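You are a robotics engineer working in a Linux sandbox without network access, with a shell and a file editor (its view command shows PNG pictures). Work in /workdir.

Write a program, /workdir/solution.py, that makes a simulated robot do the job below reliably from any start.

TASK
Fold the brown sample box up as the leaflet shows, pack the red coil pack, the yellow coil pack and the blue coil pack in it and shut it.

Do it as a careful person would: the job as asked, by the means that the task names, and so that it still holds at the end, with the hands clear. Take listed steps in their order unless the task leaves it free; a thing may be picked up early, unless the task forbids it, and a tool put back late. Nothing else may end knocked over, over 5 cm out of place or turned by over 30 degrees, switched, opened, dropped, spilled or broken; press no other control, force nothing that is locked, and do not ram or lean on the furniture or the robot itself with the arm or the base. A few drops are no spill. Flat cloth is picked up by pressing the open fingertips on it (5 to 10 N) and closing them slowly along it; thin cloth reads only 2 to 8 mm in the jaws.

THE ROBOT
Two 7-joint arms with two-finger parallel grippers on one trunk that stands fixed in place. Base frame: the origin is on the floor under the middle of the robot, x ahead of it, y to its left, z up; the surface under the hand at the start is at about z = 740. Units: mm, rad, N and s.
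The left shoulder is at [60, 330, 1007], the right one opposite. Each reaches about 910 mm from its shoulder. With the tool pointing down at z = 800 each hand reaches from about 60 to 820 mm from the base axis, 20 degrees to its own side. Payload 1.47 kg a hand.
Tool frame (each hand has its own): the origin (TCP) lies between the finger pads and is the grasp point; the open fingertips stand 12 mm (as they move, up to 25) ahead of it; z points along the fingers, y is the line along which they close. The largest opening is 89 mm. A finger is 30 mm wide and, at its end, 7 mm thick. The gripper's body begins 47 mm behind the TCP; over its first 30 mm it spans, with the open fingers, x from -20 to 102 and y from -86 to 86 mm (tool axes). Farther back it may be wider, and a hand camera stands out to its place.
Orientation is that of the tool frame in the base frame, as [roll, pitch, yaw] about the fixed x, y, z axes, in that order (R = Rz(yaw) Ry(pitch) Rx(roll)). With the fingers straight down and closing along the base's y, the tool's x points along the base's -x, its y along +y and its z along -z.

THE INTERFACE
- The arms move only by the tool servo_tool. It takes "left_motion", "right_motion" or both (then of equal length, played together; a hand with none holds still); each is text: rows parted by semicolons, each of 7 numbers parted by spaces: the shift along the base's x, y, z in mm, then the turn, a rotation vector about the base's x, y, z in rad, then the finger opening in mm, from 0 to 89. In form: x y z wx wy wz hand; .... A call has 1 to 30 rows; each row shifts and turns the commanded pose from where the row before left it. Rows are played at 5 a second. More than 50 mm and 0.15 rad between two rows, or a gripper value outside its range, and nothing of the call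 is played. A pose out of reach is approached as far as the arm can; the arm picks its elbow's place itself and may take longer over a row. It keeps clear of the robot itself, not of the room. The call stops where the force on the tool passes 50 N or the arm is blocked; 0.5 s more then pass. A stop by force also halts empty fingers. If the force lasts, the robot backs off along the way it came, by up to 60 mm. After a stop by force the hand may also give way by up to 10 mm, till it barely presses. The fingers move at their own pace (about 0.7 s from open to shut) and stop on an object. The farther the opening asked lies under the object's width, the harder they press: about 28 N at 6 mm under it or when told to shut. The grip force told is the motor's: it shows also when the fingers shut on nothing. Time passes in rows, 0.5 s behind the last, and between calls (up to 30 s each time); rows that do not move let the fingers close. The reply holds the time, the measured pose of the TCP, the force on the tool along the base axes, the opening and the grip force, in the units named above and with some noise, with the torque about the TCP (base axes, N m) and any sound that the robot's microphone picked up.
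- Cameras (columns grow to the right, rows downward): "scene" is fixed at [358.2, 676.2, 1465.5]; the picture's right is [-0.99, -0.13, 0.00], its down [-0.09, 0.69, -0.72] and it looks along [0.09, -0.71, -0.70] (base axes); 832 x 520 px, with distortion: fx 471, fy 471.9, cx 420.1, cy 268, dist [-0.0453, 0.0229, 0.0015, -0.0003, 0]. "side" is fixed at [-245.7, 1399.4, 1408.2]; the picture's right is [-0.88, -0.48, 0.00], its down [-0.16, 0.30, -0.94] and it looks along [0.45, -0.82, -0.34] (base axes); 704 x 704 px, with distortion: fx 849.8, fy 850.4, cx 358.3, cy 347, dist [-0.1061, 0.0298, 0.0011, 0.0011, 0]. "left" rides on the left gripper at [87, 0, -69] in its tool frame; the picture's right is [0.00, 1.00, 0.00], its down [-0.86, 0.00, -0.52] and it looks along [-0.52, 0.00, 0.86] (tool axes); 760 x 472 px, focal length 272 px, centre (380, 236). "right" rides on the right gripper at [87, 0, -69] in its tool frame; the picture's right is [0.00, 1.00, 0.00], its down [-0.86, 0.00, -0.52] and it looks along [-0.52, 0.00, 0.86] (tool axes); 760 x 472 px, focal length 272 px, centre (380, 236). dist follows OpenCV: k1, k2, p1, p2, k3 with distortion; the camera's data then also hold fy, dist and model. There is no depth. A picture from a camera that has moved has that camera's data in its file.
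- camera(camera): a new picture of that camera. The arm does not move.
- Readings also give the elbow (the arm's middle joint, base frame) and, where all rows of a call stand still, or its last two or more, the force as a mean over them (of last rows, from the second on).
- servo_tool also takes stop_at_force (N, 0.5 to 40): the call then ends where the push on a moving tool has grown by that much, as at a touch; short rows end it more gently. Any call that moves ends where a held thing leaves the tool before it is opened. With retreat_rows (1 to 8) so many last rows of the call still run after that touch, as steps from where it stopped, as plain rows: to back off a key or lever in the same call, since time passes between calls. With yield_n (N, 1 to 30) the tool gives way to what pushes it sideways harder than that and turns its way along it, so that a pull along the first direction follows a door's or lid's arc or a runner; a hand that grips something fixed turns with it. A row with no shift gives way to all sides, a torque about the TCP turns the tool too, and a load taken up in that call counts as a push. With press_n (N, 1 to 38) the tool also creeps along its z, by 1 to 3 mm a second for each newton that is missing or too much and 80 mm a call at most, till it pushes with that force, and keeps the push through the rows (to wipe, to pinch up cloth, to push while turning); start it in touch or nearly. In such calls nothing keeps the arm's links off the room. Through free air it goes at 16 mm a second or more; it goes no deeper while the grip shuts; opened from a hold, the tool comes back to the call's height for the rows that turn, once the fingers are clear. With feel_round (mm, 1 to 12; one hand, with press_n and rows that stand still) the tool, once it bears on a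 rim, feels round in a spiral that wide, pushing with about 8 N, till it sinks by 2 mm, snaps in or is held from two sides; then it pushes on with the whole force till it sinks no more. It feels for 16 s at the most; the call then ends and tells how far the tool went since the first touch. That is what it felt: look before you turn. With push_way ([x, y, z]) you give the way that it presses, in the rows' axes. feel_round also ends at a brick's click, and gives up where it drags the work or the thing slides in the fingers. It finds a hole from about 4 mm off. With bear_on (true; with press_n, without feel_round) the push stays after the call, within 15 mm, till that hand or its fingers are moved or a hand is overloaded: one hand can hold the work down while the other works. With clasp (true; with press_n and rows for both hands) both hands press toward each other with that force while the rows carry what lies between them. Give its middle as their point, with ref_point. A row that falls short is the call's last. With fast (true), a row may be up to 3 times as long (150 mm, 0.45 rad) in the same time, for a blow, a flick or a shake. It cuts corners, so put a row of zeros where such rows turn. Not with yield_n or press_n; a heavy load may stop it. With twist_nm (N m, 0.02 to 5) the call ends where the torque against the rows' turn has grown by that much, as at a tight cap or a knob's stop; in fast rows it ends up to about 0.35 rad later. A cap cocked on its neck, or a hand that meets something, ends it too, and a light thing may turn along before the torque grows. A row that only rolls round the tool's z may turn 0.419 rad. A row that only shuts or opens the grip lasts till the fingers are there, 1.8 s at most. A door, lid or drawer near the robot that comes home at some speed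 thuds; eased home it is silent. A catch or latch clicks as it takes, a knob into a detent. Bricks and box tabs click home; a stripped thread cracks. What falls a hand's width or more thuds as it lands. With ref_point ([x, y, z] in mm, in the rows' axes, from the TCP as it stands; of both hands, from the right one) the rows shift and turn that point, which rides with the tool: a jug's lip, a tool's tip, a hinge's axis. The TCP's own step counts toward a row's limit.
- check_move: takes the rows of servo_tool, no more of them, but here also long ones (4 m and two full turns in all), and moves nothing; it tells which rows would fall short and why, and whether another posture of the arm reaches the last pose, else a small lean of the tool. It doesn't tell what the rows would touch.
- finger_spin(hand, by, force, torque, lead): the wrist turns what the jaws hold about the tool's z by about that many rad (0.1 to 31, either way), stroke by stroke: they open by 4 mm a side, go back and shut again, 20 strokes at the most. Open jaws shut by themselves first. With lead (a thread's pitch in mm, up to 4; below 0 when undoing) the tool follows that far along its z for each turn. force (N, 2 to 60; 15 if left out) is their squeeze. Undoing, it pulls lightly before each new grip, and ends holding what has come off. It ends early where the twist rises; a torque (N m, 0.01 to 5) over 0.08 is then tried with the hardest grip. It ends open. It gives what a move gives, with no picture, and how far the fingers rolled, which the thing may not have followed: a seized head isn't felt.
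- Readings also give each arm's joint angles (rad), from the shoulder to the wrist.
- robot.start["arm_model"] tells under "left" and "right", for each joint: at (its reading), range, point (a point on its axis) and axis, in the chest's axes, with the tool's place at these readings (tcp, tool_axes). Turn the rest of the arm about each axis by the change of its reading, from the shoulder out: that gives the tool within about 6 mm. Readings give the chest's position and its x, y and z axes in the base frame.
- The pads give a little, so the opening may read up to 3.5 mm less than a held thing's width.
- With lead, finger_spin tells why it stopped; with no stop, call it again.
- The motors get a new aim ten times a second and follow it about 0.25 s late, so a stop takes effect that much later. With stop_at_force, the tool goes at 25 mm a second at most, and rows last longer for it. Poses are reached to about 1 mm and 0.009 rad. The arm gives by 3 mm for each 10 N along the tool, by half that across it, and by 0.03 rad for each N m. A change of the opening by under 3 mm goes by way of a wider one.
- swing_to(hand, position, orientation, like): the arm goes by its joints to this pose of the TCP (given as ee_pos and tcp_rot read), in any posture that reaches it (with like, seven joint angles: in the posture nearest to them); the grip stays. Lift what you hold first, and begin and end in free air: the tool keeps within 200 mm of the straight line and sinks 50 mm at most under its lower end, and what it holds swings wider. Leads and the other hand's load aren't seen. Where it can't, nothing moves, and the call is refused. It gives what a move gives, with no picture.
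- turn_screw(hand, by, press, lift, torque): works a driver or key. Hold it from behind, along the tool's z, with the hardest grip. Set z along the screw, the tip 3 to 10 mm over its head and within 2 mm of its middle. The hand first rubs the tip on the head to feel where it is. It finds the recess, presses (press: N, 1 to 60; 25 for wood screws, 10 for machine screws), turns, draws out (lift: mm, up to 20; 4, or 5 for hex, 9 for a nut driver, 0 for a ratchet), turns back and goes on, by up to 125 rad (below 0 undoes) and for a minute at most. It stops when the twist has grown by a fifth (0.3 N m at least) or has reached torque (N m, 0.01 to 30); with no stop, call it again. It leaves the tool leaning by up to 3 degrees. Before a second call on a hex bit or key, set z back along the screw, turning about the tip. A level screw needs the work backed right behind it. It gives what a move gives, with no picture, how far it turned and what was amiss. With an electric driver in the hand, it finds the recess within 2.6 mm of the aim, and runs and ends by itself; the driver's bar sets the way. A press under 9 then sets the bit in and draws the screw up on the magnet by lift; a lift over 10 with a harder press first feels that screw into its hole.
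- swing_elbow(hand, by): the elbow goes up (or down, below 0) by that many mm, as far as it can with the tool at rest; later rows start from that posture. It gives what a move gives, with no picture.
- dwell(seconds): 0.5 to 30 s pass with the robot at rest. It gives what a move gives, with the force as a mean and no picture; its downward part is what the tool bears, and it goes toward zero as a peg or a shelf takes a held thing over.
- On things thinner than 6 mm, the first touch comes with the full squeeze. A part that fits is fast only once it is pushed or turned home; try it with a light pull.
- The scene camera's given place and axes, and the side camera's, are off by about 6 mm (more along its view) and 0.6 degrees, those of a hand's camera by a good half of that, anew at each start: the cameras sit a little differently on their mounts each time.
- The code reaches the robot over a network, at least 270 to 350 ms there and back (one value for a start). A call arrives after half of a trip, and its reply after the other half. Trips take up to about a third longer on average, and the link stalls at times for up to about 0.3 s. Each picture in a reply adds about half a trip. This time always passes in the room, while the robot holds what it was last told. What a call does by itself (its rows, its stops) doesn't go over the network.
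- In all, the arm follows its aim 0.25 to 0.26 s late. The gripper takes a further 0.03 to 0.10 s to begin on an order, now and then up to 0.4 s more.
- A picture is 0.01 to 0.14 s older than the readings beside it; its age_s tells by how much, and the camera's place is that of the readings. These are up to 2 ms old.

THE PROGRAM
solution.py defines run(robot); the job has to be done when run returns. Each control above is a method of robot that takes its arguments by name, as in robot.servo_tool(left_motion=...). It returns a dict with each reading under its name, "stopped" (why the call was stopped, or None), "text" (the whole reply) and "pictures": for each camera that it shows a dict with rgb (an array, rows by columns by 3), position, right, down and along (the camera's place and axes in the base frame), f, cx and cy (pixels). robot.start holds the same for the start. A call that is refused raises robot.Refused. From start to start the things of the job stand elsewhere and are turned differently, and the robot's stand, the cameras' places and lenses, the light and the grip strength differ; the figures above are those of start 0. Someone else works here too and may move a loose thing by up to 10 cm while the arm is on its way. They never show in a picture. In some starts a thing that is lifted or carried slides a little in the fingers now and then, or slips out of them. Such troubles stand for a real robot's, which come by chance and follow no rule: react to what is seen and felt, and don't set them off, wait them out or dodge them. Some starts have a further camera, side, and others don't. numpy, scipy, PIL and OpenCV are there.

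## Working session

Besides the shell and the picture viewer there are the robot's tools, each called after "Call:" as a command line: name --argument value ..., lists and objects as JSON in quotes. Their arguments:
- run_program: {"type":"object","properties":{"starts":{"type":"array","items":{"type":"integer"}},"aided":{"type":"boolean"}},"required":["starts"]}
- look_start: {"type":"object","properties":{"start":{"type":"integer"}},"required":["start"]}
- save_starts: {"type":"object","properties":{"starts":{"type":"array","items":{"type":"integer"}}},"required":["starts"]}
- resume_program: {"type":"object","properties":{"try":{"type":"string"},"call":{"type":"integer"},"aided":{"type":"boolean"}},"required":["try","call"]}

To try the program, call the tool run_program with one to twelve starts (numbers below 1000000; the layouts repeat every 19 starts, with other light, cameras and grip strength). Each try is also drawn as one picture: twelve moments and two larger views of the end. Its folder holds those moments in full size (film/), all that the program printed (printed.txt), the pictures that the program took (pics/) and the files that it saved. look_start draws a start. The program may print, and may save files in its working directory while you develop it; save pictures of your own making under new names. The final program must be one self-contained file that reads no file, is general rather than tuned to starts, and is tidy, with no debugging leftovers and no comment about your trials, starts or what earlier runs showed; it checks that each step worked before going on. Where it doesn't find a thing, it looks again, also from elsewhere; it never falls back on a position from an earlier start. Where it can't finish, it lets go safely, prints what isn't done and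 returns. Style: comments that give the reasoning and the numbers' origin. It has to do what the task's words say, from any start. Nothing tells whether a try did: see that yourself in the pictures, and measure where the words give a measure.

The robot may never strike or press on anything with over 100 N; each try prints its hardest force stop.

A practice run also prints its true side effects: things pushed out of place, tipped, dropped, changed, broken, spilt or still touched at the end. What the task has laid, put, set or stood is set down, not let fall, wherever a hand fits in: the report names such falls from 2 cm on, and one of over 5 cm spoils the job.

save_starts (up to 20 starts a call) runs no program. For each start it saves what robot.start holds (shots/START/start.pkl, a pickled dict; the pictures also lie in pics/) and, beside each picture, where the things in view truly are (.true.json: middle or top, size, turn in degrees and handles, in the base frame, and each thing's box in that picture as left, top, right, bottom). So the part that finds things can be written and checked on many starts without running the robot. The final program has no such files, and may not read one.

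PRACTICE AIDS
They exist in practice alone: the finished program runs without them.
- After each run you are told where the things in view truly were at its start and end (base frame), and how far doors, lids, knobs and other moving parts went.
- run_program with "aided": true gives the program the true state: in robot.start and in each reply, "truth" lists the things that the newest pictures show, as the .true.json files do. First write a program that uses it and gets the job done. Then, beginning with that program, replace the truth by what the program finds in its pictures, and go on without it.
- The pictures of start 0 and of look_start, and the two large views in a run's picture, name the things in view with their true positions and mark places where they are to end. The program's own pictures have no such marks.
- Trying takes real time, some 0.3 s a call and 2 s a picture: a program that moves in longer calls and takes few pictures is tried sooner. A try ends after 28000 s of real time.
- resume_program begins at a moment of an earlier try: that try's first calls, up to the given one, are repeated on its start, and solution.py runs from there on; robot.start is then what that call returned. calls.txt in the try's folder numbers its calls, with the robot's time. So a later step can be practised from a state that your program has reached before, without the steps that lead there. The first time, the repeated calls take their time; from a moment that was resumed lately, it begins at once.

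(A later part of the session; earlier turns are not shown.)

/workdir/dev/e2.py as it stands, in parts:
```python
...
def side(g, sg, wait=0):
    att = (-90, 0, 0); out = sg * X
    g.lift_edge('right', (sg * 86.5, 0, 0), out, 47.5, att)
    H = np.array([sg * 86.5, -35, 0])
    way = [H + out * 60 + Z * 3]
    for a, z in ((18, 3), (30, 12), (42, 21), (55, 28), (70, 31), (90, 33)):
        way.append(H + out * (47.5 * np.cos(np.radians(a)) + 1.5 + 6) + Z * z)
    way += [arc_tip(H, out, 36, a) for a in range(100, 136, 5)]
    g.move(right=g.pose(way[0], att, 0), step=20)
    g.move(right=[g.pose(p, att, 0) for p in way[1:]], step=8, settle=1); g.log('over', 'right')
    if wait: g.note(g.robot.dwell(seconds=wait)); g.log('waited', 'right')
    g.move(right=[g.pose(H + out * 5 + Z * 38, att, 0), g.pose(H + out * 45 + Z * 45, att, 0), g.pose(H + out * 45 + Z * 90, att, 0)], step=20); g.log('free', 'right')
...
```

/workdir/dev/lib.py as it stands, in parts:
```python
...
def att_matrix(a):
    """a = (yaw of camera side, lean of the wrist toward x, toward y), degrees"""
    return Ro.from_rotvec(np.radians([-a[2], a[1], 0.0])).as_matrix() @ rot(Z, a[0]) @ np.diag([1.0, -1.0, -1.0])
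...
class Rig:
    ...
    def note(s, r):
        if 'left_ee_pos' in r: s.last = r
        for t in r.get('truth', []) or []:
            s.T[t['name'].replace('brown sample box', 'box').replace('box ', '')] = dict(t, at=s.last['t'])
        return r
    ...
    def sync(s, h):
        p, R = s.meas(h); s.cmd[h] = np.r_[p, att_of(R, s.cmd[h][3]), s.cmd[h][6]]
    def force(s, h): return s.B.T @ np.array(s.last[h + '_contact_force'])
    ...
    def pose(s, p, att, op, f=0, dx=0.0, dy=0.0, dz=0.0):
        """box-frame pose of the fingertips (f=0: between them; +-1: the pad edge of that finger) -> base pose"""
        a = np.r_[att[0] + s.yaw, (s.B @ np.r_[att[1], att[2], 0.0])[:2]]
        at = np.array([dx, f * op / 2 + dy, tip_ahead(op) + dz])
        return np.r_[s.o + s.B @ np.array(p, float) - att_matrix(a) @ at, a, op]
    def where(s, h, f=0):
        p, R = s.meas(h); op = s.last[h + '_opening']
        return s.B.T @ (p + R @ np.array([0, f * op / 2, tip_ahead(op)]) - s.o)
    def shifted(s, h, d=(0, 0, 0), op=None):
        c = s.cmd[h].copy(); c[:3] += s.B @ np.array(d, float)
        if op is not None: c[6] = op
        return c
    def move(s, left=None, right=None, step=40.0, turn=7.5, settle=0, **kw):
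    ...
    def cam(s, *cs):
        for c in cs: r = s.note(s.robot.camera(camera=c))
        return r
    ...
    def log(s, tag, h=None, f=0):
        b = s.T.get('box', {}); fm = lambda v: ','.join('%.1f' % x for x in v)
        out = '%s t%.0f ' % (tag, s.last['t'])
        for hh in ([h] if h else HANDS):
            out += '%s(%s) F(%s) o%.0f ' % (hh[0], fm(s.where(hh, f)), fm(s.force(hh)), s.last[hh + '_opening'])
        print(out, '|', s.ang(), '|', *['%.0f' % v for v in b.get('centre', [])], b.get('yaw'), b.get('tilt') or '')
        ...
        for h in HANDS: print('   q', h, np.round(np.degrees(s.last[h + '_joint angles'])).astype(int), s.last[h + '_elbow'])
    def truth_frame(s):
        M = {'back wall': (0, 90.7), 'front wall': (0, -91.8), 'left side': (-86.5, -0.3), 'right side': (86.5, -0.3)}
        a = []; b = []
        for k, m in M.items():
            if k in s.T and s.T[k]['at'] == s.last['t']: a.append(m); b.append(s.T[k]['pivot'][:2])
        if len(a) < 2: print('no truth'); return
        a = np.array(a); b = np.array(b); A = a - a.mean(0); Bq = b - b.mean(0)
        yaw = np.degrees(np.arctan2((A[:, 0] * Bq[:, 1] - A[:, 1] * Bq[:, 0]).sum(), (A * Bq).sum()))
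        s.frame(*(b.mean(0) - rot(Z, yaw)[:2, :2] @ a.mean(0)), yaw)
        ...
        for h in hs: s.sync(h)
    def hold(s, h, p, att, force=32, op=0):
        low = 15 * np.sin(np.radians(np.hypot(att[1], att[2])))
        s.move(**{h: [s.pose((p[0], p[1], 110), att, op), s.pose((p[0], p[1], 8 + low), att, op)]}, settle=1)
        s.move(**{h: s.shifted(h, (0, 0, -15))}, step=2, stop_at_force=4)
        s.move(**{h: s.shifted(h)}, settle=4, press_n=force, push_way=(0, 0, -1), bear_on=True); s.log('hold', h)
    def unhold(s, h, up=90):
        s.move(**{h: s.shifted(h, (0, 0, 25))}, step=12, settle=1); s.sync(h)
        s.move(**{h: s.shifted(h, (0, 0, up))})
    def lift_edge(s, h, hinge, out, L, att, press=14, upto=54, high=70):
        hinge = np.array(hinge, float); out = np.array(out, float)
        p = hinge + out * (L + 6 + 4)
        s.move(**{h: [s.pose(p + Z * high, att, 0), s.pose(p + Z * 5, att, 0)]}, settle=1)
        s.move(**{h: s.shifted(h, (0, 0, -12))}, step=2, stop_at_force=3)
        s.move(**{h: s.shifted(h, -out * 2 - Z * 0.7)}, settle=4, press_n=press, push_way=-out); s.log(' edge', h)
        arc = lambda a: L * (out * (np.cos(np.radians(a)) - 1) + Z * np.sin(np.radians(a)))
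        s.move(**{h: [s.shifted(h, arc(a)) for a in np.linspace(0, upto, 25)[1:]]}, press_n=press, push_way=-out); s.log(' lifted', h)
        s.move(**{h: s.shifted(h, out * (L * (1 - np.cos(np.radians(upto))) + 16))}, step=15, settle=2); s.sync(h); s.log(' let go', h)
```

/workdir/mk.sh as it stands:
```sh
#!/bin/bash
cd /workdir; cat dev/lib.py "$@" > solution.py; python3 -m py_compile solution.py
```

Call:
run_program --starts '[0]' --aided true

```text
start 0: the program ran to its end; ended at 106 s after 57 calls; force stops 0; side effects: none; picture: runs/011_start0/film.png
truly, at the start (base frame, mm): brown sample box middle [401.0, 12.0, 741.0], turned -7.0 degrees; red coil pack middle [563.0, -335.0, 757.0], turned 69.0 degrees; brown sample box inside top [401.0, 13.0, 743.0], turned -7.0 degrees; yellow coil pack middle [503.0, -308.0, 757.0], turned 64.0 degrees; blue coil pack middle [442.0, -282.0, 757.0], turned 68.0 degrees; sample board middle [503.0, -308.0, 743.0], turned 67.0 degrees; brown sample box back wall middle [415.0, 126.0, 741.0], turned to -0.0 degrees (shut 90.0, open 0.0); brown sample box left side middle [291.0, 25.0, 741.0], turned to 0.0 degrees (shut 90.0, open 0.0); brown sample box right side middle [511.0, -2.0, 741.0], turned to 0.0 degrees (shut 90.0, open 0.0); brown sample box left back ear middle [305.0, 140.0, 741.0], turned to 0.0 degrees (shut 90.0, open 0.0); brown sample box front wall middle [386.0, -103.0, 741.0], turned to -0.0 degrees (shut 90.0, open 0.0); brown sample box right back ear middle [525.0, 112.0, 741.0], turned to 0.0 degrees (shut 90.0, open 0.0); brown sample box wall top middle [383.0, -131.0, 741.0], turned to -0.0 degrees (shut 90.0, open 0.0); brown sample box left front ear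 middle [277.0, -91.0, 741.0], turned to -0.0 degrees (shut 90.0, open 0.0); brown sample box right front ear middle [496.0, -119.0, 741.0], turned to -0.0 degrees (shut 90.0, open 0.0); brown sample box inner wall middle [380.0, -157.0, 741.0], turned to 0.0 degrees (shut 90.0, open 0.0)
truly, at the end (base frame, mm): brown sample box middle [401.0, 12.0, 741.0], turned -7.0 degrees; red coil pack middle [563.0, -335.0, 757.0], turned 69.0 degrees; brown sample box inside top [401.0, 13.0, 743.0], turned -7.0 degrees; yellow coil pack middle [503.0, -308.0, 757.0], turned 64.0 degrees; blue coil pack middle [442.0, -282.0, 757.0], turned 68.0 degrees; brown sample box left front ear middle [277.0, -91.0, 741.0], turned to -0.0 degrees (shut 90.0, open 0.0); brown sample box inner wall middle [380.0, -157.0, 741.0], turned to 0.0 degrees (shut 90.0, open 0.0); brown sample box wall top middle [383.0, -131.0, 741.0], turned to -0.0 degrees (shut 90.0, open 0.0); brown sample box front wall middle [386.0, -103.0, 741.0], turned to -0.0 degrees (shut 90.0, open 0.0); brown sample box left side middle [291.0, 25.0, 741.0], turned to 0.0 degrees (shut 90.0, open 0.0); sample board middle [503.0, -308.0, 743.0], turned 67.0 degrees; brown sample box right front ear middle [496.0, -119.0, 741.0], turned to -0.0 degrees (shut 90.0, open 0.0); brown sample box back wall middle [415.0, 126.0, 741.0], turned to -0.0 degrees (shut 90.0, open 0.0); brown sample box right side middle [511.0, -2.0, 741.0], turned to 0.0 degrees (shut 90.0, open 0.0); brown sample box left back ear middle [305.0, 140.0, 741.0], turned to 0.0 degrees (shut 90.0, open 0.0); brown sample box right back ear middle [525.0, 112.0, 741.0], turned to 0.0 degrees (shut 90.0, open 0.0)
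truly, parts that move: brown sample box back wall turns from 90 (shut) to 0 (open) degrees: -0 at the start, -0 to -0 on the way, -0 at the end; brown sample box left side turns from 90 (shut) to 0 (open) degrees: 0 at the start, 0 to 0 on the way, 0 at the end; brown sample box right side turns from 90 (shut) to 0 (open) degrees: 0 at the start, 0 to 0 on the way, 0 at the end; brown sample box left back ear turns from 90 (shut) to 0 (open) degrees: 0 at the start, 0 to 0 on the way, 0 at the end; brown sample box front wall turns from 90 (shut) to 0 (open) degrees: -0 at the start, -0 to -0 on the way, -0 at the end; brown sample box right back ear turns from 90 (shut) to 0 (open) degrees: 0 at the start, 0 to 0 on the way, 0 at the end; brown sample box wall top turns from 90 (shut) to 0 (open) degrees: -0 at the start, -0 to -0 on the way, -0 at the end; brown sample box left front ear turns from 90 (shut) to 0 (open) degrees: -0 at the start, -0 to -0 on the way, -0 at the end
   ! right hand out of reach, approached as far as the arm can: row 3 (row 3: the arm would meet the robot's body; short by 15.0 mm and 0.0 rad)
   ! right hand out of reach, approached as far as the arm can: row 1 (row 1: the arm would meet the robot's body; short by 0.0 mm and 0.0 rad)
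   ! right hand out of reach, approached as far as the arm can: row 1 (row 1: joint 4 at its end (1 is at the shoulder); short by 6.0 mm and 0.07 rad)
   ! right hand out of reach, approached as far as the arm can: row 4 (row 4: the arm would meet the robot's body; short by 0.0 mm and 0.0 rad)
   ! right hand out of reach, approached as far as the arm can: row 1 (row 1: joint 4 at its end (1 is at the shoulder); short by 7.0 mm and 0.087 rad)
   ! right hand out of reach, approached as far as the arm can: row 5 (row 5: the arm would meet the robot's body; short by 0.0 mm and 0.0 rad)
   ! right hand out of reach, approached as far as the arm can: row 1 (row 1: joint 4 at its end (1 is at the shoulder); short by 7.0 mm and 0.105 rad)
   ! right hand out of reach, approached as far as the arm can: row 5 (row 5: the arm would meet the robot's body; short by 0.0 mm and 0.0 rad)
(-90, 0, 0) op0 z0.03 F3.0 lean0.2
(-90, 10, 0) op0 z0.52 F3.2 lean10.3
(-90, 20, 0) op0 z1.27 F4.0 lean19.8
(-90, 32, 0) op0 z2.50 F3.4 lean32.3
(-90, 45, 0) op0 z3.59 F3.7 lean44.8
(-90, 0, 10) op0 z2.70 F3.4 lean9.9
(-90, 0, 20) op0 z5.21 F4.5 lean20.1
(-90, 0, 32) op0 z7.81 F4.6 lean32.0
(-90, 0, 45) op0 z10.43 F4.2 lean45.0
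(-90, 5, 0) op50 z0.32 F3.7 lean5.0
(-90, -5, 0) op50 z17.18 F-0.1 lean4.8
(-90, -15, 0) op50 z19.87 F-0.6 lean5.8
(-90, -25, 0) op50 z22.54 F0.4 lean6.8
(-90, -35, 0) op50 z24.53 F-0.2 lean7.6
```

View /workdir/pics/a.png

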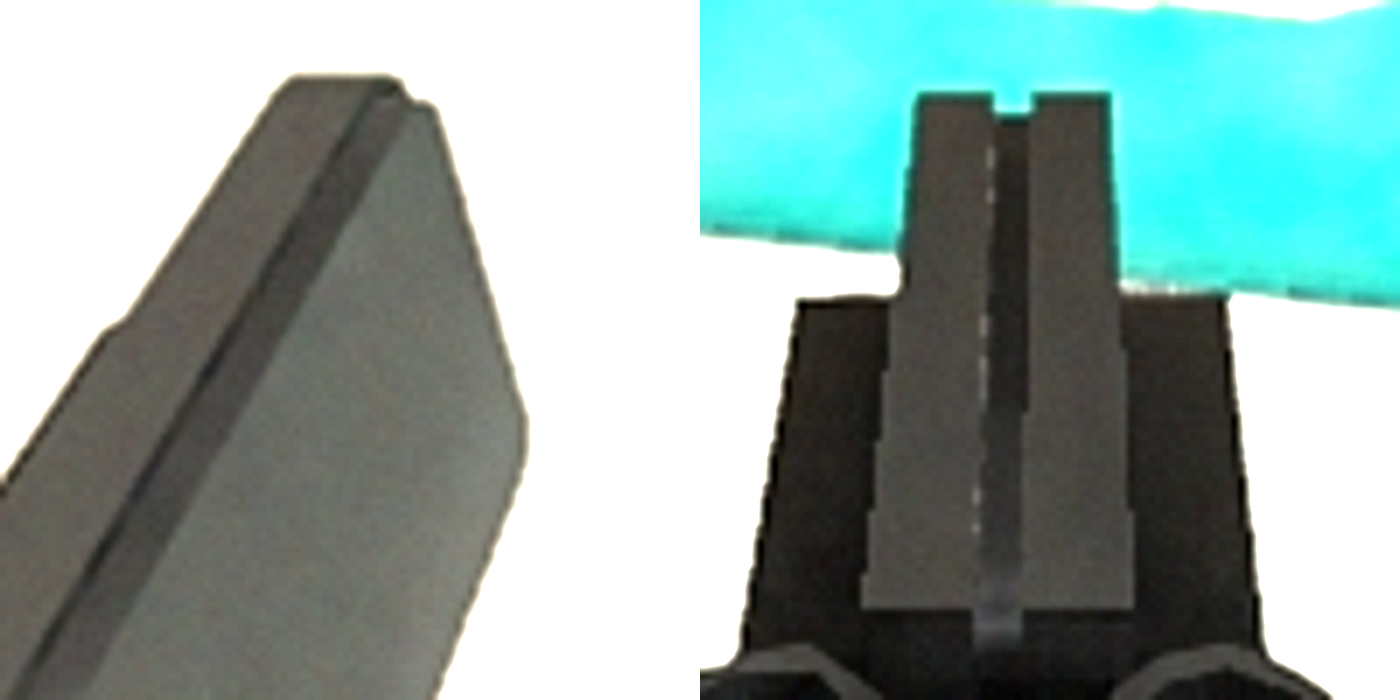

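```bash
cd /workdir; cat > dev/e3.py <<'E'
def run(robot):
    g = Rig(robot); g.truth_frame()
    g.move(left=g.pose((0, 50, 200), (90, 0, 25), 0), right=g.pose((144, -10, 200), (-90, 0, 0), 0))
    g.hold('left', (0, 50), (90, 0, 25)); g.cam('right'); out = []
    for sg, nm in ((1, 'right side'), (-1, 'left side')):
        g.move(right=g.pose((sg * 140, -10, 40), (-90, 0, 0), 0))
        for name, yaw, lean, op, w, F in (('pad', -90, 2.5, 89, 0, 8), ('pad', -90, 2.5, 89, 0, 16), ('back', -90, 3, 0, 6, 14), ('back', -90, -3, 0, 6, 14), ('narrow', 0, 0, 0, 16, 14), ('narrow', 0, -5, 0, 16, 14)):
            g.truth_frame(); att = (yaw, sg * lean, 0); f = -sg if op else 0
            g.move(right=[g.pose((sg * (134 + w + 3), -10, 20), att, op, f), g.pose((sg * (134 + w + 3), -10, 4), att, op, f)], settle=1)
            g.move(right=g.shifted('right', (0, 0, -10)), step=2, stop_at_force=3)
            def st():
                a = np.radians(g.T[nm]['now']); p = g.where('right', f); Fo = g.force('right')
                return ' | a%.1f u%.1f z%.1f slip%.1f F%.0f,%.1f' % (np.degrees(a), sg * p[0], p[2], p[2] - 47.5 * np.sin(a), sg * Fo[0], Fo[2])
            s = '%d %s %.0f F%d' % (sg, name, lean, F)
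            g.move(right=g.shifted('right', (-sg * 2, 0, -0.5)), settle=3, press_n=5, push_way=(-sg, 0, 0)); s += st()
            g.move(right=g.shifted('right', (0, 0, 8)), step=1.4, press_n=F, push_way=(-sg, 0, 0)); s += st()
            g.move(right=g.shifted('right'), settle=8, press_n=F, push_way=(-sg, 0, 0)); s += st()
            g.move(right=g.shifted('right', (sg * 15, 0, 10)), settle=1); g.sync('right')
            out.append(s)
    print('\n'.join(out))
E
./mk.sh dev/e3.py
```

```text
(no output)
```

Call:
run_program --starts '[0]' --aided true

```text
start 0: the program ran to its end; ended at 161 s after 80 calls; force stops 0; side effects: sample box is still touched; picture: runs/012_start0/film.png
truly, at the start (base frame, mm): brown sample box middle [401.0, 12.0, 741.0], turned -7.0 degrees; red coil pack middle [563.0, -335.0, 757.0], turned 69.0 degrees; brown sample box inside top [401.0, 13.0, 743.0], turned -7.0 degrees; yellow coil pack middle [503.0, -308.0, 757.0], turned 64.0 degrees; blue coil pack middle [442.0, -282.0, 757.0], turned 68.0 degrees; sample board middle [503.0, -308.0, 743.0], turned 67.0 degrees; brown sample box back wall middle [415.0, 126.0, 741.0], turned to -0.0 degrees (shut 90.0, open 0.0); brown sample box left side middle [291.0, 25.0, 741.0], turned to 0.0 degrees (shut 90.0, open 0.0); brown sample box right side middle [511.0, -2.0, 741.0], turned to 0.0 degrees (shut 90.0, open 0.0); brown sample box left back ear middle [305.0, 140.0, 741.0], turned to 0.0 degrees (shut 90.0, open 0.0); brown sample box front wall middle [386.0, -103.0, 741.0], turned to -0.0 degrees (shut 90.0, open 0.0); brown sample box right back ear middle [525.0, 112.0, 741.0], turned to 0.0 degrees (shut 90.0, open 0.0);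 brown sample box wall top middle [383.0, -131.0, 741.0], turned to -0.0 degrees (shut 90.0, open 0.0); brown sample box left front ear middle [277.0, -91.0, 741.0], turned to -0.0 degrees (shut 90.0, open 0.0); brown sample box right front ear middle [496.0, -119.0, 741.0], turned to -0.0 degrees (shut 90.0, open 0.0); brown sample box inner wall middle [380.0, -157.0, 741.0], turned to 0.0 degrees (shut 90.0, open 0.0)
truly, at the end (base frame, mm): brown sample box middle [414.0, 8.0, 741.0], turned -6.0 degrees; red coil pack middle [563.0, -335.0, 757.0], turned 69.0 degrees; brown sample box inside top [414.0, 9.0, 743.0], turned -6.0 degrees; yellow coil pack middle [503.0, -308.0, 757.0], turned 64.0 degrees; blue coil pack middle [442.0, -282.0, 757.0], turned 68.0 degrees; brown sample box left side middle [304.0, 20.0, 742.0], turned to 0.7 degrees (shut 90.0, open 0.0); brown sample box back wall middle [426.0, 123.0, 742.0], turned to 0.3 degrees (shut 90.0, open 0.0); brown sample box left front ear middle [292.0, -97.0, 742.0], turned to -0.0 degrees (shut 90.0, open 0.0); brown sample box right back ear middle [536.0, 111.0, 742.0], turned to 0.3 degrees (shut 90.0, open 0.0); brown sample box left back ear middle [316.0, 134.0, 742.0], turned to 0.2 degrees (shut 90.0, open 0.0); brown sample box right side middle [524.0, -4.0, 742.0], turned to 0.1 degrees (shut 90.0, open 0.0); brown sample box lid middle [438.0, 233.0, 742.0], turned to -0.3 degrees (shut 90.0, open 0.0); brown sample box front wall middle [402.0, -107.0, 742.0], turned to 0.2 degrees (shut 90.0, open 0.0); brown sample box right lid wing middle [539.0, 225.0, 742.0], turned to -0.0 degrees (shut 90.0, open 0.0); brown sample box left lid wing middle [338.0, 247.0, 742.0], turned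 to -0.0 degrees (shut 90.0, open 0.0); brown sample box wall top middle [399.0, -135.0, 742.0], turned to -0.0 degrees (shut 90.0, open 0.0)
truly, parts that move: brown sample box back wall turns from 90 (shut) to 0 (open) degrees: -0 at the start, -0 to 0.4 on the way, 0.3 at the end; brown sample box left side turns from 90 (shut) to 0 (open) degrees: 0 at the start, 0 to 7.1 on the way, 0.7 at the end; brown sample box right side turns from 90 (shut) to 0 (open) degrees: 0 at the start, 0 to 12.6 on the way, 0.1 at the end; brown sample box left back ear turns from 90 (shut) to 0 (open) degrees: 0 at the start, 0 to 0.2 on the way, 0.2 at the end; brown sample box front wall turns from 90 (shut) to 0 (open) degrees: -0 at the start, -0 to 0.2 on the way, 0.2 at the end; brown sample box right back ear turns from 90 (shut) to 0 (open) degrees: 0 at the start, 0 to 0.3 on the way, 0.3 at the end; brown sample box wall top turns from 90 (shut) to 0 (open) degrees: -0 at the start, -0 to -0 on the way, -0 at the end; brown sample box left front ear turns from 90 (shut) to 0 (open) degrees: -0 at the start, -0 to -0 on the way, -0 at the end
hold t16 l(0.9,50.7,8.6) F(-11.4,3.6,31.9) o0  |  | 401 11 741 -7.0 
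1 pad 2 F8 | a1.4 u134.2 z1.4 slip0.2 F5,-1.5 | a9.5 u133.1 z8.4 slip0.6 F8,-2.6 | a9.6 u132.9 z8.1 slip0.2 F7,-1.2
1 pad 2 F16 | a1.1 u133.8 z1.0 slip0.1 F5,0.3 | a11.7 u131.5 z10.2 slip0.5 F14,-1.9 | a12.6 u130.8 z10.7 slip0.4 F16,-0.9
1 back 3 F14 | a0.0 u138.3 z2.6 slip2.6 F2,4.2 | a0.1 u110.5 z7.6 slip7.5 F-0,0.8 | a0.1 u57.1 z7.5 slip7.4 F1,-0.2
1 back -3 F14 | a1.0 u140.6 z1.2 slip0.4 F5,-0.6 | a11.8 u138.4 z10.2 slip0.5 F13,-0.9 | a12.5 u137.4 z10.8 slip0.5 F14,-0.4
1 narrow 0 F14 | a0.4 u149.6 z0.4 slip0.1 F4,0.4 | a10.9 u148.1 z9.3 slip0.4 F12,-1.4 | a11.4 u147.4 z9.7 slip0.4 F13,-1.0
1 narrow -5 F14 | a0.9 u149.9 z2.0 slip1.3 F5,-0.4 | a11.1 u148.5 z10.9 slip1.7 F12,-2.1 | a11.2 u147.8 z11.0 slip1.8 F14,-0.3
-1 pad 2 F8 | a0.1 u133.6 z0.4 slip0.3 F4,1.9 | a6.7 u131.0 z5.8 slip0.2 F6,-1.5 | a6.7 u129.7 z6.0 slip0.4 F8,-1.9
-1 pad 2 F16 | a0.7 u133.8 z0.3 slip-0.3 F6,3.5 | a6.5 u128.1 z5.5 slip0.1 F12,1.1 | a6.6 u125.7 z5.5 slip0.1 F15,0.0
-1 back 3 F14 | a0.7 u140.4 z0.4 slip-0.2 F6,4.0 | a6.7 u138.2 z5.1 slip-0.5 F13,-0.2 | a6.9 u137.0 z5.2 slip-0.6 F13,0.0
-1 back -3 F14 | a0.5 u140.9 z0.4 slip-0.0 F6,5.1 | a6.9 u138.8 z5.6 slip-0.1 F13,-1.0 | a6.8 u137.9 z5.6 slip-0.0 F13,0.1
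-1 narrow 0 F14 | a0.7 u149.4 z0.1 slip-0.4 F5,3.0 | a7.1 u148.6 z5.7 slip-0.1 F13,-1.3 | a6.5 u147.9 z5.1 slip-0.2 F14,-0.9
-1 narrow -5 F14 | a0.5 u149.4 z1.3 slip0.9 F6,5.0 | a7.1 u148.6 z7.0 slip1.1 F14,0.3 | a7.1 u148.0 z7.0 slip1.1 F15,0.9
```

```bash
cd /workdir; python3 - <<'E'
s=open('dev/lib.py').read()
i=s.index('    def hold(s')
s=s[:i]+'''    def hold(s, h, p, att, force=32, op=0):
        low = 15 * np.sin(np.radians(np.hypot(att[1], att[2])))
        s.move(**{h: [s.pose((p[0], p[1], 110), att, op), s.pose((p[0], p[1], 8 + low), att, op)]}, settle=1)
        s.move(**{h: s.shifted(h, (0, 0, -15))}, step=2, stop_at_force=4)
        s.move(**{h: s.shifted(h)}, settle=4, press_n=force, push_way=(0, 0, -1), bear_on=True); s.log('hold', h)
        F = s.force(h)
        s.move(**{h: s.shifted(h, (0.3 * F[0], 0.3 * F[1], 0))}, step=2, settle=2, press_n=force, push_way=(0, 0, -1), bear_on=True); s.log('hold', h)
    def unhold(s, h, up=90):
        s.move(**{h: s.shifted(h, (0, 0, 30))}, step=12, settle=1); s.sync(h)
        s.move(**{h: s.shifted(h, (0, 0, up))})
    def lift_edge(s, h, hinge, out, L, yaw, press=14, upto=54, high=70, w=6):
        hinge = np.array(hinge, float); out = np.array(out, float); att = (yaw, *(-4 * out[:2]))
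        arc = lambda a: L * (out * (np.cos(np.radians(a)) - 1) + Z * np.sin(np.radians(a)))
        reach = lambda: np.hypot((s.where(h) - hinge) @ out - w, s.where(h)[2])
        for k in range(4):
            p = hinge + out * (L + w + 4)
            s.move(**{h: [s.pose(p + Z * high, att, 0), s.pose(p + Z * 4, att, 0)]}, settle=1); high = 25
            s.move(**{h: s.shifted(h, (0, 0, -10))}, step=2, stop_at_force=4)
            s.move(**{h: s.shifted(h, -out * 3 - Z * 0.7)}, settle=3, press_n=5, push_way=-out); s.log(' edge', h)
            r0 = reach(); a1 = np.degrees(10 / L)
            s.move(**{h: s.shifted(h, arc(a1))}, step=1.7, press_n=press, push_way=-out); s.log(' first', h)
            ok = s.force(h) @ out > 0.5 * press
            if ok:
                s.move(**{h: [s.shifted(h, arc(a) - arc(a1)) for a in np.linspace(a1, upto, 17)[1:]]}, press_n=press, push_way=-out); s.log(' lifted', h)
                ok = reach() > r0 - 10
            s.move(**{h: s.shifted(h, out * ((hinge - s.where(h)) @ out + L + w + 14) + Z * (0 if ok else 8))}, step=15, settle=2); s.sync(h); s.log(' let go', h)
            if ok: return True
            print('SLIPPED'); s.truth_frame()
        raise RuntimeError('no lift')
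'''+s[s.index('    def truth_frame(s)'):i]*0
open('dev/lib.py','w').write(s)
E
grep -n "def " dev/lib.py | tail -8; sed -i "s/out, 47.5, att)/out, 47.5, -90)/" dev/e2.py; ./mk.sh dev/e2.py
```

```text
83:    def ang(s):
86:    def log(s, tag, h=None, f=0):
92:    def joints(s):
94:    def truth_frame(s):
103:    def rest(s, *hs):
106:    def hold(s, h, p, att, force=32, op=0):
113:    def unhold(s, h, up=90):
116:    def lift_edge(s, h, hinge, out, L, yaw, press=14, upto=54, high=70, w=6):
```

Call:
run_program --starts '[0]' --aided true

```text
start 0: the program ran to its end; ended at 137 s after 49 calls; force stops 0; side effects: sample box is still touched; picture: runs/013_start0/film.png
truly, at the start (base frame, mm): brown sample box middle [401.0, 12.0, 741.0], turned -7.0 degrees; red coil pack middle [563.0, -335.0, 757.0], turned 69.0 degrees; brown sample box inside top [401.0, 13.0, 743.0], turned -7.0 degrees; yellow coil pack middle [503.0, -308.0, 757.0], turned 64.0 degrees; blue coil pack middle [442.0, -282.0, 757.0], turned 68.0 degrees; sample board middle [503.0, -308.0, 743.0], turned 67.0 degrees; brown sample box back wall middle [415.0, 126.0, 741.0], turned to -0.0 degrees (shut 90.0, open 0.0); brown sample box left side middle [291.0, 25.0, 741.0], turned to 0.0 degrees (shut 90.0, open 0.0); brown sample box right side middle [511.0, -2.0, 741.0], turned to 0.0 degrees (shut 90.0, open 0.0); brown sample box left back ear middle [305.0, 140.0, 741.0], turned to 0.0 degrees (shut 90.0, open 0.0); brown sample box front wall middle [386.0, -103.0, 741.0], turned to -0.0 degrees (shut 90.0, open 0.0); brown sample box right back ear middle [525.0, 112.0, 741.0], turned to 0.0 degrees (shut 90.0, open 0.0); brown sample box wall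 top middle [383.0, -131.0, 741.0], turned to -0.0 degrees (shut 90.0, open 0.0); brown sample box left front ear middle [277.0, -91.0, 741.0], turned to -0.0 degrees (shut 90.0, open 0.0); brown sample box right front ear middle [496.0, -119.0, 741.0], turned to -0.0 degrees (shut 90.0, open 0.0); brown sample box inner wall middle [380.0, -157.0, 741.0], turned to 0.0 degrees (shut 90.0, open 0.0)
truly, at the end (base frame, mm): brown sample box middle [408.0, 10.0, 741.0], turned -6.0 degrees; red coil pack middle [563.0, -335.0, 757.0], turned 69.0 degrees; brown sample box inside top [408.0, 12.0, 743.0], turned -6.0 degrees; yellow coil pack middle [503.0, -308.0, 757.0], turned 64.0 degrees; blue coil pack middle [442.0, -282.0, 757.0], turned 68.0 degrees; brown sample box back wall middle [421.0, 125.0, 742.0], turned to 0.4 degrees (shut 90.0, open 0.0); brown sample box right back ear middle [514.0, 115.0, 764.0], turned to -0.2 degrees (shut 90.0, open 0.0); brown sample box right side middle [501.0, 0.0, 764.0], turned to 72.3 degrees (shut 90.0, open 0.0); brown sample box left back ear middle [321.0, 136.0, 761.0], turned to -0.0 degrees (shut 90.0, open 0.0); brown sample box left side middle [309.0, 21.0, 762.0], turned to 56.9 degrees (shut 90.0, open 0.0); brown sample box left front ear middle [324.0, -67.0, 778.0], turned to 93.9 degrees (shut 90.0, open 0.0); brown sample box right front ear middle [465.0, -82.0, 773.0], turned to 94.1 degrees (shut 90.0, open 0.0); brown sample box lid middle [432.0, 235.0, 742.0], turned to -0.5 degrees (shut 90.0, open 0.0); brown sample box front wall middle [396.0, -105.0, 742.0], turned to -0.0 degrees (shut 90.0, open 0.0); brown sample box wall top middle [393.0, -132.0, 742.0], turned to -0.0 degrees (shut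 90.0, open 0.0); brown sample box inner wall middle [390.0, -159.0, 742.0], turned to -0.0 degrees (shut 90.0, open 0.0)
truly, parts that move: brown sample box back wall turns from 90 (shut) to 0 (open) degrees: -0 at the start, -0 to 0.5 on the way, 0.4 at the end; brown sample box left side turns from 90 (shut) to 0 (open) degrees: 0 at the start, 0 to 128.4 on the way, 56.9 at the end; brown sample box right side turns from 90 (shut) to 0 (open) degrees: 0 at the start, 0 to 131.8 on the way, 72.3 at the end; brown sample box left back ear turns from 90 (shut) to 0 (open) degrees: 0 at the start, 0 to 0.2 on the way, -0 at the end; brown sample box front wall turns from 90 (shut) to 0 (open) degrees: -0 at the start, -0 to -0 on the way, -0 at the end; brown sample box right back ear turns from 90 (shut) to 0 (open) degrees: 0 at the start, -0.2 to 0.1 on the way, -0.2 at the end; brown sample box wall top turns from 90 (shut) to 0 (open) degrees: -0 at the start, -0 to -0 on the way, -0 at the end; brown sample box left front ear turns from 90 (shut) to 0 (open) degrees: -0 at the start, -0 to 172 on the way, 93.9 at the end
hold t16 l(0.7,50.7,8.7) F(-11.5,4.4,32.5) o0  |  | 401 11 741 -7.0 
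hold t17 l(0.7,50.7,8.7) F(-7.1,1.8,33.6) o0  |  | 401 11 741 -7.0 
 edge t24 r(140.5,-0.9,1.6) F(6.0,0.7,0.6) o0  | rs=2 | 401 11 741 -7.0 
 first t26 r(137.8,-2.3,11.9) F(12.7,1.1,-1.4) o0  | rs=14 | 400 11 741 -8.0 
 lifted t30 r(112.1,-2.8,43.3) F(8.2,-0.6,6.7) o0  | rs=64 | 400 11 741 -8.0 
 let go t32 r(147.3,-1.4,37.7) F(1.1,0.4,-0.6) o0  | rs=29 | 400 11 741 -8.0 
over t38 r(70.1,-35.1,29.9) F(2.4,-0.9,1.7) o0  | rs=130 | 400 11 741 -8.0 
waited t64 r(69.1,-34.9,29.0) F(2.9,-0.9,2.6) o0  | rs=132 | 400 11 741 -8.0 
free t67 r(131.7,-35.0,90.7) F(-0.3,0.5,0.0) o0  | rs=78 | 400 11 741 -8.0 
 edge t74 r(-140.7,1.7,0.1) F(-3.8,0.3,3.8) o0  | rs=78 | 401 11 741 -8.0 
 first t76 r(-126.6,0.7,9.7) F(0.4,-0.7,0.2) o0  | rs=78 | 404 10 741 -7.0 
 let go t78 r(-154.9,1.1,17.4) F(0.3,0.2,-0.6) o0  | rs=78 | 404 10 741 -7.0 
SLIPPED
 edge t83 r(-140.6,0.6,0.1) F(-6.1,-1.1,3.5) o0  | rs=78 | 404 10 741 -7.0 
 first t85 r(-137.3,-0.6,7.4) F(-10.8,-1.0,-2.2) o0  | ls=9 rs=78 | 406 10 741 -7.0 
 lifted t89 r(-115.7,-0.5,38.8) F(-9.9,-4.1,6.3) o0  | ls=54 rs=78 | 408 10 741 -6.0 
 let go t91 r(-148.6,0.1,38.4) F(0.3,-0.6,-0.9) o0  | ls=23 rs=78 | 408 10 741 -6.0 
over t98 r(-69.4,-35.2,28.2) F(-4.2,-0.6,0.7) o0  | ls=128 rs=78 | 408 10 741 -6.0 
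free t100 r(-131.8,-36.0,90.8) F(0.1,0.4,-0.2) o0  | ls=66 rs=78 | 408 10 741 -6.0 
ear90 t110 r(46.2,-95.5,14.1) F(1.3,-1.3,-0.5) o70  | ls=66 rfe=103 rs=84 | 408 10 741 -6.0 
ear130 t112 r(52.3,-66.2,14.1) F(-0.0,0.2,0.0) o70  | ls=66 rfe=137 rs=79 | 408 10 741 -6.0 
pinch t115 r(79.8,-62.5,14.0) F(-0.6,0.0,1.9) o9  | ls=66 rfe=172 rs=90 | 408 10 741 -6.0 
free t119 r(50.2,-66.3,100.0) F(0.4,-0.2,0.7) o70  | ls=66 rfe=94 rs=72 | 408 10 741 -6.0 
ear90 t125 r(-45.2,-95.0,13.5) F(0.2,-0.1,0.5) o70  | lfe=103 ls=74 rfe=94 rs=72 | 408 10 741 -6.0 
ear130 t127 r(-51.8,-66.3,13.9) F(0.5,-1.2,-0.8) o70  | lfe=134 ls=63 rfe=94 rs=72 | 408 10 741 -6.0 
pinch t130 r(-79.2,-61.9,14.3) F(-1.5,-1.4,4.0) o9  | lfe=172 ls=90 rfe=94 rs=72 | 408 10 741 -6.0 
free t134 r(-48.9,-66.3,100.1) F(0.5,0.2,0.0) o70  | lfe=94 ls=57 rfe=94 rs=72 | 408 10 741 -6.0 
end t136 l(0.2,50.6,8.8) F(1.4,-0.3,31.3) o0 r(-0.1,-79.3,150.3) F(-0.7,-0.1,-0.6) o70  | lfe=94 ls=57 rfe=94 rs=72 | 408 10 741 -6.0
```

```bash
cd /workdir
python3 - <<'E'
s=open('dev/lib.py').read()
i=s.index('    def lift_edge(s')
s=s[:i]+'''    def pad_for(s, yaw, out):
        """which finger (+-1) is on the `out` side"""
        return 1 if (att_matrix((yaw, 0, 0)) @ Y) @ out > 0 else -1
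    def lift_edge(s, h, hinge, out, L, yaw, press=11, upto=50, high=70):
        hinge = np.array(hinge, float); out = np.array(out, float); att = (yaw, *(3 * out[:2])); f = s.pad_for(yaw, out)
        arc = lambda a: L * (out * (np.cos(np.radians(a)) - 1) + Z * np.sin(np.radians(a)))
        reach = lambda: np.hypot((s.where(h, f) - hinge) @ out, s.where(h, f)[2])
        for k in range(4):
            p = hinge + out * (L + 4)
            s.move(**{h: [s.pose(p + Z * high, att, 89, f), s.pose(p + Z * 4, att, 89, f)]}, settle=1); high = 25
            s.move(**{h: s.shifted(h, (0, 0, -10))}, step=2, stop_at_force=4)
            s.move(**{h: s.shifted(h, -out * 3 - Z * 0.7)}, settle=3, press_n=5, push_way=-out); s.log(' edge', h, f)
            r0 = reach(); a1 = np.degrees(10 / L)
            s.move(**{h: s.shifted(h, arc(a1))}, step=1.7, press_n=press, push_way=-out); s.log(' first', h, f)
            ok = s.force(h) @ out > 0.5 * press
            if ok:
                s.move(**{h: [s.shifted(h, arc(a) - arc(a1)) for a in np.linspace(a1, upto, 17 if L < 60 else 26)[1:]]}, press_n=press, push_way=-out); s.log(' lifted', h, f)
                ok = reach() > r0 - 10
            s.move(**{h: s.shifted(h, out * ((hinge - s.where(h, f)) @ out + L + 14) + Z * (0 if ok else 8))}, step=15, settle=2); s.sync(h); s.log(' let go', h, f)
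            if ok: return True
            print('SLIPPED'); s.truth_frame()
        raise RuntimeError('no lift')
    def wait(s, t):
        while t > 0.4:
            s.note(s.robot.dwell(seconds=min(t, 30))); t -= 30
'''
open('dev/lib.py','w').write(s)
E
cat > dev/front.py <<'E'
def arc_tip(hinge, out, r, a):
    a = np.radians(a)
    return np.array(hinge, float) + np.array(out) * (r * np.cos(a) + 1.5 * np.sin(a)) + Z * (1.5 + r * np.sin(a) - 1.5 * np.cos(a))
def overbend(g, h, H, out, L, yaw, upto, wait, start=16):
    att = (yaw, 0, 0); f = g.pad_for(yaw, out); H = np.array(H, float)
    P = lambda p, a=att: g.pose(p, a, 89, f)
    a3 = (yaw, *(3 * out[:2])); r = L - 11
    g.move(**{h: P(H + out * (L + 10) + Z * 3, a3)}, step=20)
    way = []
    for a in (start, 30, 42, 55, 70, 90):
        way.append(P(H + out * (L * np.cos(np.radians(a)) + 1.5) + Z * max(3, L * np.sin(np.radians(a)) - 11), a3 if a < 35 else att))
    arc = [P(arc_tip(H, out, r, a)) for a in np.linspace(90, upto, 9)[1:]]
    g.move(**{h: way + arc}, step=8, settle=1); g.log('over', h, f)
    g.wait(wait)
    g.move(**{h: arc[::-1][1::2] + [P(H + out * 25 + Z * r), P(H + out * 35 + Z * 90)]}, step=20); g.log('free', h, f)
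def side(g, sg, wait=0):
    g.lift_edge('right', (sg * 86.5, 0, 0), sg * X, 47.5, -90); g.truth_frame()
    overbend(g, 'right', (sg * 86.5, -35, 0), sg * X, 47.5, -90, 148, wait); g.truth_frame()
def ear(g, h, sg, sv, yaw, wait=0):
    att = (yaw, 0, 0); op = 70; f = g.pad_for(yaw, -sg * X)
    P = lambda u, v, z=14, o=op: g.pose((sg * u, sv * v, z), att, o, f)   # pad of the inner finger
    g.move(**{h: [P(125, 132, 90), P(125, 132)]})
    g.move(**{h: [P(95, 132), P(70, 126), P(52, 112), P(46, 95), P(48, 80), P(52, 66)]}, step=8); g.log('ear130', h, f)
    g.move(**{h: [P(60, 62, o=45), P(72, 62, o=25), P(82, 62, o=0)]}, step=6, settle=4); g.log('pinch', h, f)
    g.wait(wait)
    g.move(**{h: [P(72, 62, o=25), P(60, 62, o=45), P(52, 66), P(48, 85), P(48, 112), P(48, 114, 90)]}, step=12); g.log('free', h, f)
def front_wall(g):
    h = 'right'; H = np.array([0, -91.8, 0]); out = -Y; L = 100.2; f = g.pad_for(0, out)
    g.lift_edge(h, H, out, L, 0, press=8, upto=45); g.truth_frame()
    way = [g.pose(H + out * (L + 10) + Z * 12, (0, 0, -3), 89, f)]
    for a in (18, 30, 42, 55, 70, 80, 90):
        way.append(g.pose(H + out * (L * np.cos(np.radians(a)) + 1.5) + Z * (L * np.sin(np.radians(a)) - 16), (0, 0, -3), 89, f))
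    g.move(right=way, step=10, settle=2); g.log('up', h, f)
    g.wait(5)
    g.move(right=[g.pose((0, -135, 84), (0, 0, 0), 89, f), g.pose((0, -200, 110), (0, 0, 0), 89, f)], step=20); g.log('free', h, f)
def roll(g):
    h = 'right'; f = g.pad_for(0, Y)
    P = lambda v, z, o=60, l=0: g.pose((0, v, z), (0, 0, l), o, f)
    g.move(right=[P(-200, 110, 60), P(-200, 50, 60, -10)])
    g.move(right=[P(-175, 50, 60, -10), P(-155, 66, 60, -10), P(-130, 80, 60, -5), P(-104, 87)], step=10); g.log('upright', h, f)
    for v, z in ((-85, 87), (-73, 80), (-63, 69), (-57, 57)):
        g.move(right=P(v, z), step=5); g.log('roll', h, f)
    g.cam('right')
    for v, z, o in ((-55, 44, 52), (-60, 31, 38), (-70, 24, 25), (-78, 22, 16)):
        g.move(right=P(v, z, o), step=5, settle=1); g.log('roll', h, f)
    g.move(right=P(-88, 22, 0), step=5, settle=4); g.log('pinch', h, f)
    g.move(right=P(-68, 22, 40), step=10, settle=3); g.move(right=P(-68, 110, 40)); g.log('free', h, f)
E
cat > dev/e2.py <<'E'
def run(robot):
    g = Rig(robot); g.truth_frame()
    g.move(left=g.pose((0, 50, 200), (90, 0, 25), 0), right=g.pose((100, -10, 200), (-90, 0, 0), 89))
    g.hold('left', (0, 50), (90, 0, 25)); g.cam('right')
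    side(g, 1, 8); side(g, -1, 20)
    ear(g, 'right', 1, -1, -90); ear(g, 'right', -1, -1, -90)
    g.move(right=g.pose((0, -120, 150), (0, 0, 0), 89)); g.cam('right'); g.truth_frame()
    front_wall(g); roll(g)
    g.cam('right', 'scene'); g.log('end')
E
./mk.sh dev/front.py dev/e2.py
```

```text
(no output)
```

Call:
run_program --starts '[0]' --aided true

```text
start 0: the program ran to its end; ended at 206 s after 68 calls; force stops 0; side effects: sample box is still touched; picture: runs/014_start0/film.png
truly, at the start (base frame, mm): brown sample box middle [401.0, 12.0, 741.0], turned -7.0 degrees; red coil pack middle [563.0, -335.0, 757.0], turned 69.0 degrees; brown sample box inside top [401.0, 13.0, 743.0], turned -7.0 degrees; yellow coil pack middle [503.0, -308.0, 757.0], turned 64.0 degrees; blue coil pack middle [442.0, -282.0, 757.0], turned 68.0 degrees; sample board middle [503.0, -308.0, 743.0], turned 67.0 degrees; brown sample box back wall middle [415.0, 126.0, 741.0], turned to -0.0 degrees (shut 90.0, open 0.0); brown sample box left side middle [291.0, 25.0, 741.0], turned to 0.0 degrees (shut 90.0, open 0.0); brown sample box right side middle [511.0, -2.0, 741.0], turned to 0.0 degrees (shut 90.0, open 0.0); brown sample box left back ear middle [305.0, 140.0, 741.0], turned to 0.0 degrees (shut 90.0, open 0.0); brown sample box front wall middle [386.0, -103.0, 741.0], turned to -0.0 degrees (shut 90.0, open 0.0); brown sample box right back ear middle [525.0, 112.0, 741.0], turned to 0.0 degrees (shut 90.0, open 0.0); brown sample box wall top middle [383.0, -131.0, 741.0], turned to -0.0 degrees (shut 90.0, open 0.0); brown sample box left front ear middle [277.0, -91.0, 741.0], turned to -0.0 degrees (shut 90.0, open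 0.0); brown sample box right front ear middle [496.0, -119.0, 741.0], turned to -0.0 degrees (shut 90.0, open 0.0); brown sample box inner wall middle [380.0, -157.0, 741.0], turned to 0.0 degrees (shut 90.0, open 0.0)
truly, at the end (base frame, mm): brown sample box middle [405.0, 11.0, 741.0], turned -7.0 degrees; red coil pack middle [563.0, -335.0, 757.0], turned 69.0 degrees; brown sample box inside top [406.0, 12.0, 743.0], turned -7.0 degrees; yellow coil pack middle [503.0, -308.0, 757.0], turned 64.0 degrees; blue coil pack middle [442.0, -282.0, 757.0], turned 68.0 degrees; brown sample box back wall middle [420.0, 126.0, 742.0], turned to 0.4 degrees (shut 90.0, open 0.0); brown sample box inner wall middle [391.0, -109.0, 810.0], turned to 1.5 degrees (shut 90.0, open 0.0); brown sample box wall top middle [391.0, -109.0, 783.0], turned to 36.2 degrees (shut 90.0, open 0.0); brown sample box left back ear middle [331.0, 136.0, 765.0], turned to -0.7 degrees (shut 90.0, open 0.0); brown sample box right back ear middle [509.0, 114.0, 765.0], turned to -0.9 degrees (shut 90.0, open 0.0); brown sample box left side middle [317.0, 22.0, 765.0], turned to 83.5 degrees (shut 90.0, open 0.0); brown sample box right side middle [495.0, 0.0, 765.0], turned to 80.9 degrees (shut 90.0, open 0.0); brown sample box front wall middle [393.0, -95.0, 761.0], turned to 52.7 degrees (shut 90.0, open 0.0); brown sample box right front ear middle [456.0, -83.0, 770.0], turned to 93.2 degrees (shut 90.0, open 0.0); brown sample box left front ear middle [335.0, -68.0, 769.0], turned to 93.1 degrees (shut 90.0, open 0.0); brown sample box lid middle [433.0, 235.0, 742.0], turned to -0.4 degrees (shut 90.0, open 0.0)
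truly, parts that move: brown sample box back wall turns from 90 (shut) to 0 (open) degrees: -0 at the start, -0 to 0.4 on the way, 0.4 at the end; brown sample box left side turns from 90 (shut) to 0 (open) degrees: 0 at the start, 0 to 139.8 on the way, 83.5 at the end; brown sample box right side turns from 90 (shut) to 0 (open) degrees: 0 at the start, 0 to 136.6 on the way, 80.9 at the end; brown sample box left back ear turns from 90 (shut) to 0 (open) degrees: 0 at the start, -11 to 0.1 on the way, -0.7 at the end; brown sample box front wall turns from 90 (shut) to 0 (open) degrees: -0 at the start, -0 to 92.9 on the way, 52.7 at the end; brown sample box right back ear turns from 90 (shut) to 0 (open) degrees: 0 at the start, -4.3 to 0.1 on the way, -0.9 at the end; brown sample box wall top turns from 90 (shut) to 0 (open) degrees: -0 at the start, -1.4 to 70.8 on the way, 36.2 at the end; brown sample box left front ear turns from 90 (shut) to 0 (open) degrees: -0 at the start, -11 to 172 on the way, 93.1 at the end
 
 let go t144 r(0.8,-206.6,78.0) F(-0.3,1.0,0.1) o89  | fw=2 iw=-1 lbe=-1 lfe=93 ls=82 rbe=-1 rfe=93 rs=80 wt=-1 | 405 11 741 -7.0 
SLIPPED
 edge t149 r(0.5,-192.5,0.3) F(1.0,-5.3,3.1) o89  | fw=2 iw=-1 lbe=-1 lfe=93 ls=82 rbe=-1 rfe=93 rs=80 wt=-1 | 405 11 741 -7.0 
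 first t151 r(0.4,-191.8,9.4) F(2.0,-7.6,-0.2) o89  | fw=6 lbe=-1 lfe=93 ls=82 rbe=-1 rfe=93 rs=80 | 405 11 741 -7.0 
 lifted t157 r(0.3,-159.9,70.8) F(-0.2,-3.2,1.7) o89  | fw=35 iw=11 lbe=-1 lfe=93 ls=82 rbe=-1 rfe=93 rs=80 wt=12 | 405 11 741 -7.0 
 let go t159 r(0.3,-203.8,70.5) F(-0.3,1.0,0.4) o89  | fw=11 lbe=-1 lfe=93 ls=82 rbe=-1 rfe=93 rs=80 | 405 11 741 -7.0 
up t166 r(-1.2,-93.3,84.6) F(-0.7,-1.4,0.7) o89  | fw=84 iw=6 lbe=-1 lfe=93 ls=82 rbe=-1 rfe=93 rs=80 wt=8 | 405 11 741 -7.0 
free t174 r(-1.1,-200.5,110.5) F(0.1,-0.8,-0.4) o89  | fw=47 iw=1 lbe=-1 lfe=93 ls=82 rbe=-1 rfe=93 rs=80 wt=3 | 405 11 741 -7.0 
upright t180 r(-0.7,-104.1,87.1) F(0.6,-1.3,-0.7) o60  | fw=88 iw=3 lbe=-1 lfe=93 ls=82 rbe=-1 rfe=93 rs=80 wt=6 | 405 11 741 -7.0 
roll t182 r(-1.0,-84.8,87.1) F(0.3,-2.2,0.4) o60  | fw=92 iw=9 lbe=-1 lfe=108 ls=82 rbe=-1 rfe=103 rs=80 wt=12 | 405 11 741 -7.0 
roll t183 r(-1.0,-70.8,81.4) F(1.1,-2.7,2.4) o61  | fw=93 iw=13 lbe=-1 lfe=114 ls=82 rbe=-1 rfe=106 rs=80 wt=21 | 405 11 741 -7.0 
roll t185 r(-0.4,-60.6,71.1) F(0.5,-1.8,2.7) o61  | fw=93 iw=13 lbe=-1 lfe=114 ls=82 rbe=-1 rfe=106 rs=80 wt=38 | 405 11 741 -7.0 
roll t186 r(0.0,-53.3,60.4) F(-0.9,-0.1,4.9) o62  | fw=93 iw=13 lbe=-1 lfe=110 ls=82 rbe=-1 rfe=104 rs=80 wt=51 | 405 11 741 -7.0 
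roll t188 r(-0.0,-49.7,48.7) F(0.9,1.2,5.9) o54  | fw=92 iw=13 lbe=-1 lfe=106 ls=82 rbe=-1 rfe=106 rs=82 wt=61 | 405 11 741 -7.0 
roll t191 r(1.0,-56.6,35.7) F(-0.0,-2.2,9.0) o41  | fw=91 iw=11 lbe=-1 lfe=107 ls=85 rbe=-1 rfe=107 rs=85 wt=71 | 405 11 741 -7.0 
roll t192 r(1.2,-67.1,29.3) F(-1.1,-7.8,14.5) o32  | fw=92 iw=6 lbe=-1 lfe=108 ls=85 rbe=-1 rfe=108 rs=85 wt=65 | 405 11 741 -7.0 
roll t194 r(1.2,-67.0,29.1) F(-0.4,-3.3,15.5) o32  | fw=92 iw=5 lbe=-1 lfe=108 ls=85 rbe=-1 rfe=107 rs=85 wt=66 | 405 11 741 -7.0 
pinch t195 r(1.2,-67.3,29.2) F(0.1,-0.6,14.6) o32  | fw=91 iw=5 lbe=-1 lfe=100 ls=84 rbe=-1 rfe=103 rs=83 wt=66 | 405 11 741 -7.0 
free t205 r(0.5,-68.1,110.4) F(-0.8,-0.6,-0.3) o40  | fw=53 iw=2 lbe=-1 lfe=93 ls=84 rbe=-1 rfe=93 rs=81 wt=36 | 405 11 741 -7.0 
end t205 l(1.4,50.6,8.7) F(-1.2,0.9,31.2) o0 r(0.5,-88.3,110.5) F(-0.8,-0.6,-0.3) o40  | fw=53 iw=2 lbe=-1 lfe=93 ls=84 rbe=-1 rfe=93 rs=81 wt=36 | 405 11 741 -7.0
```

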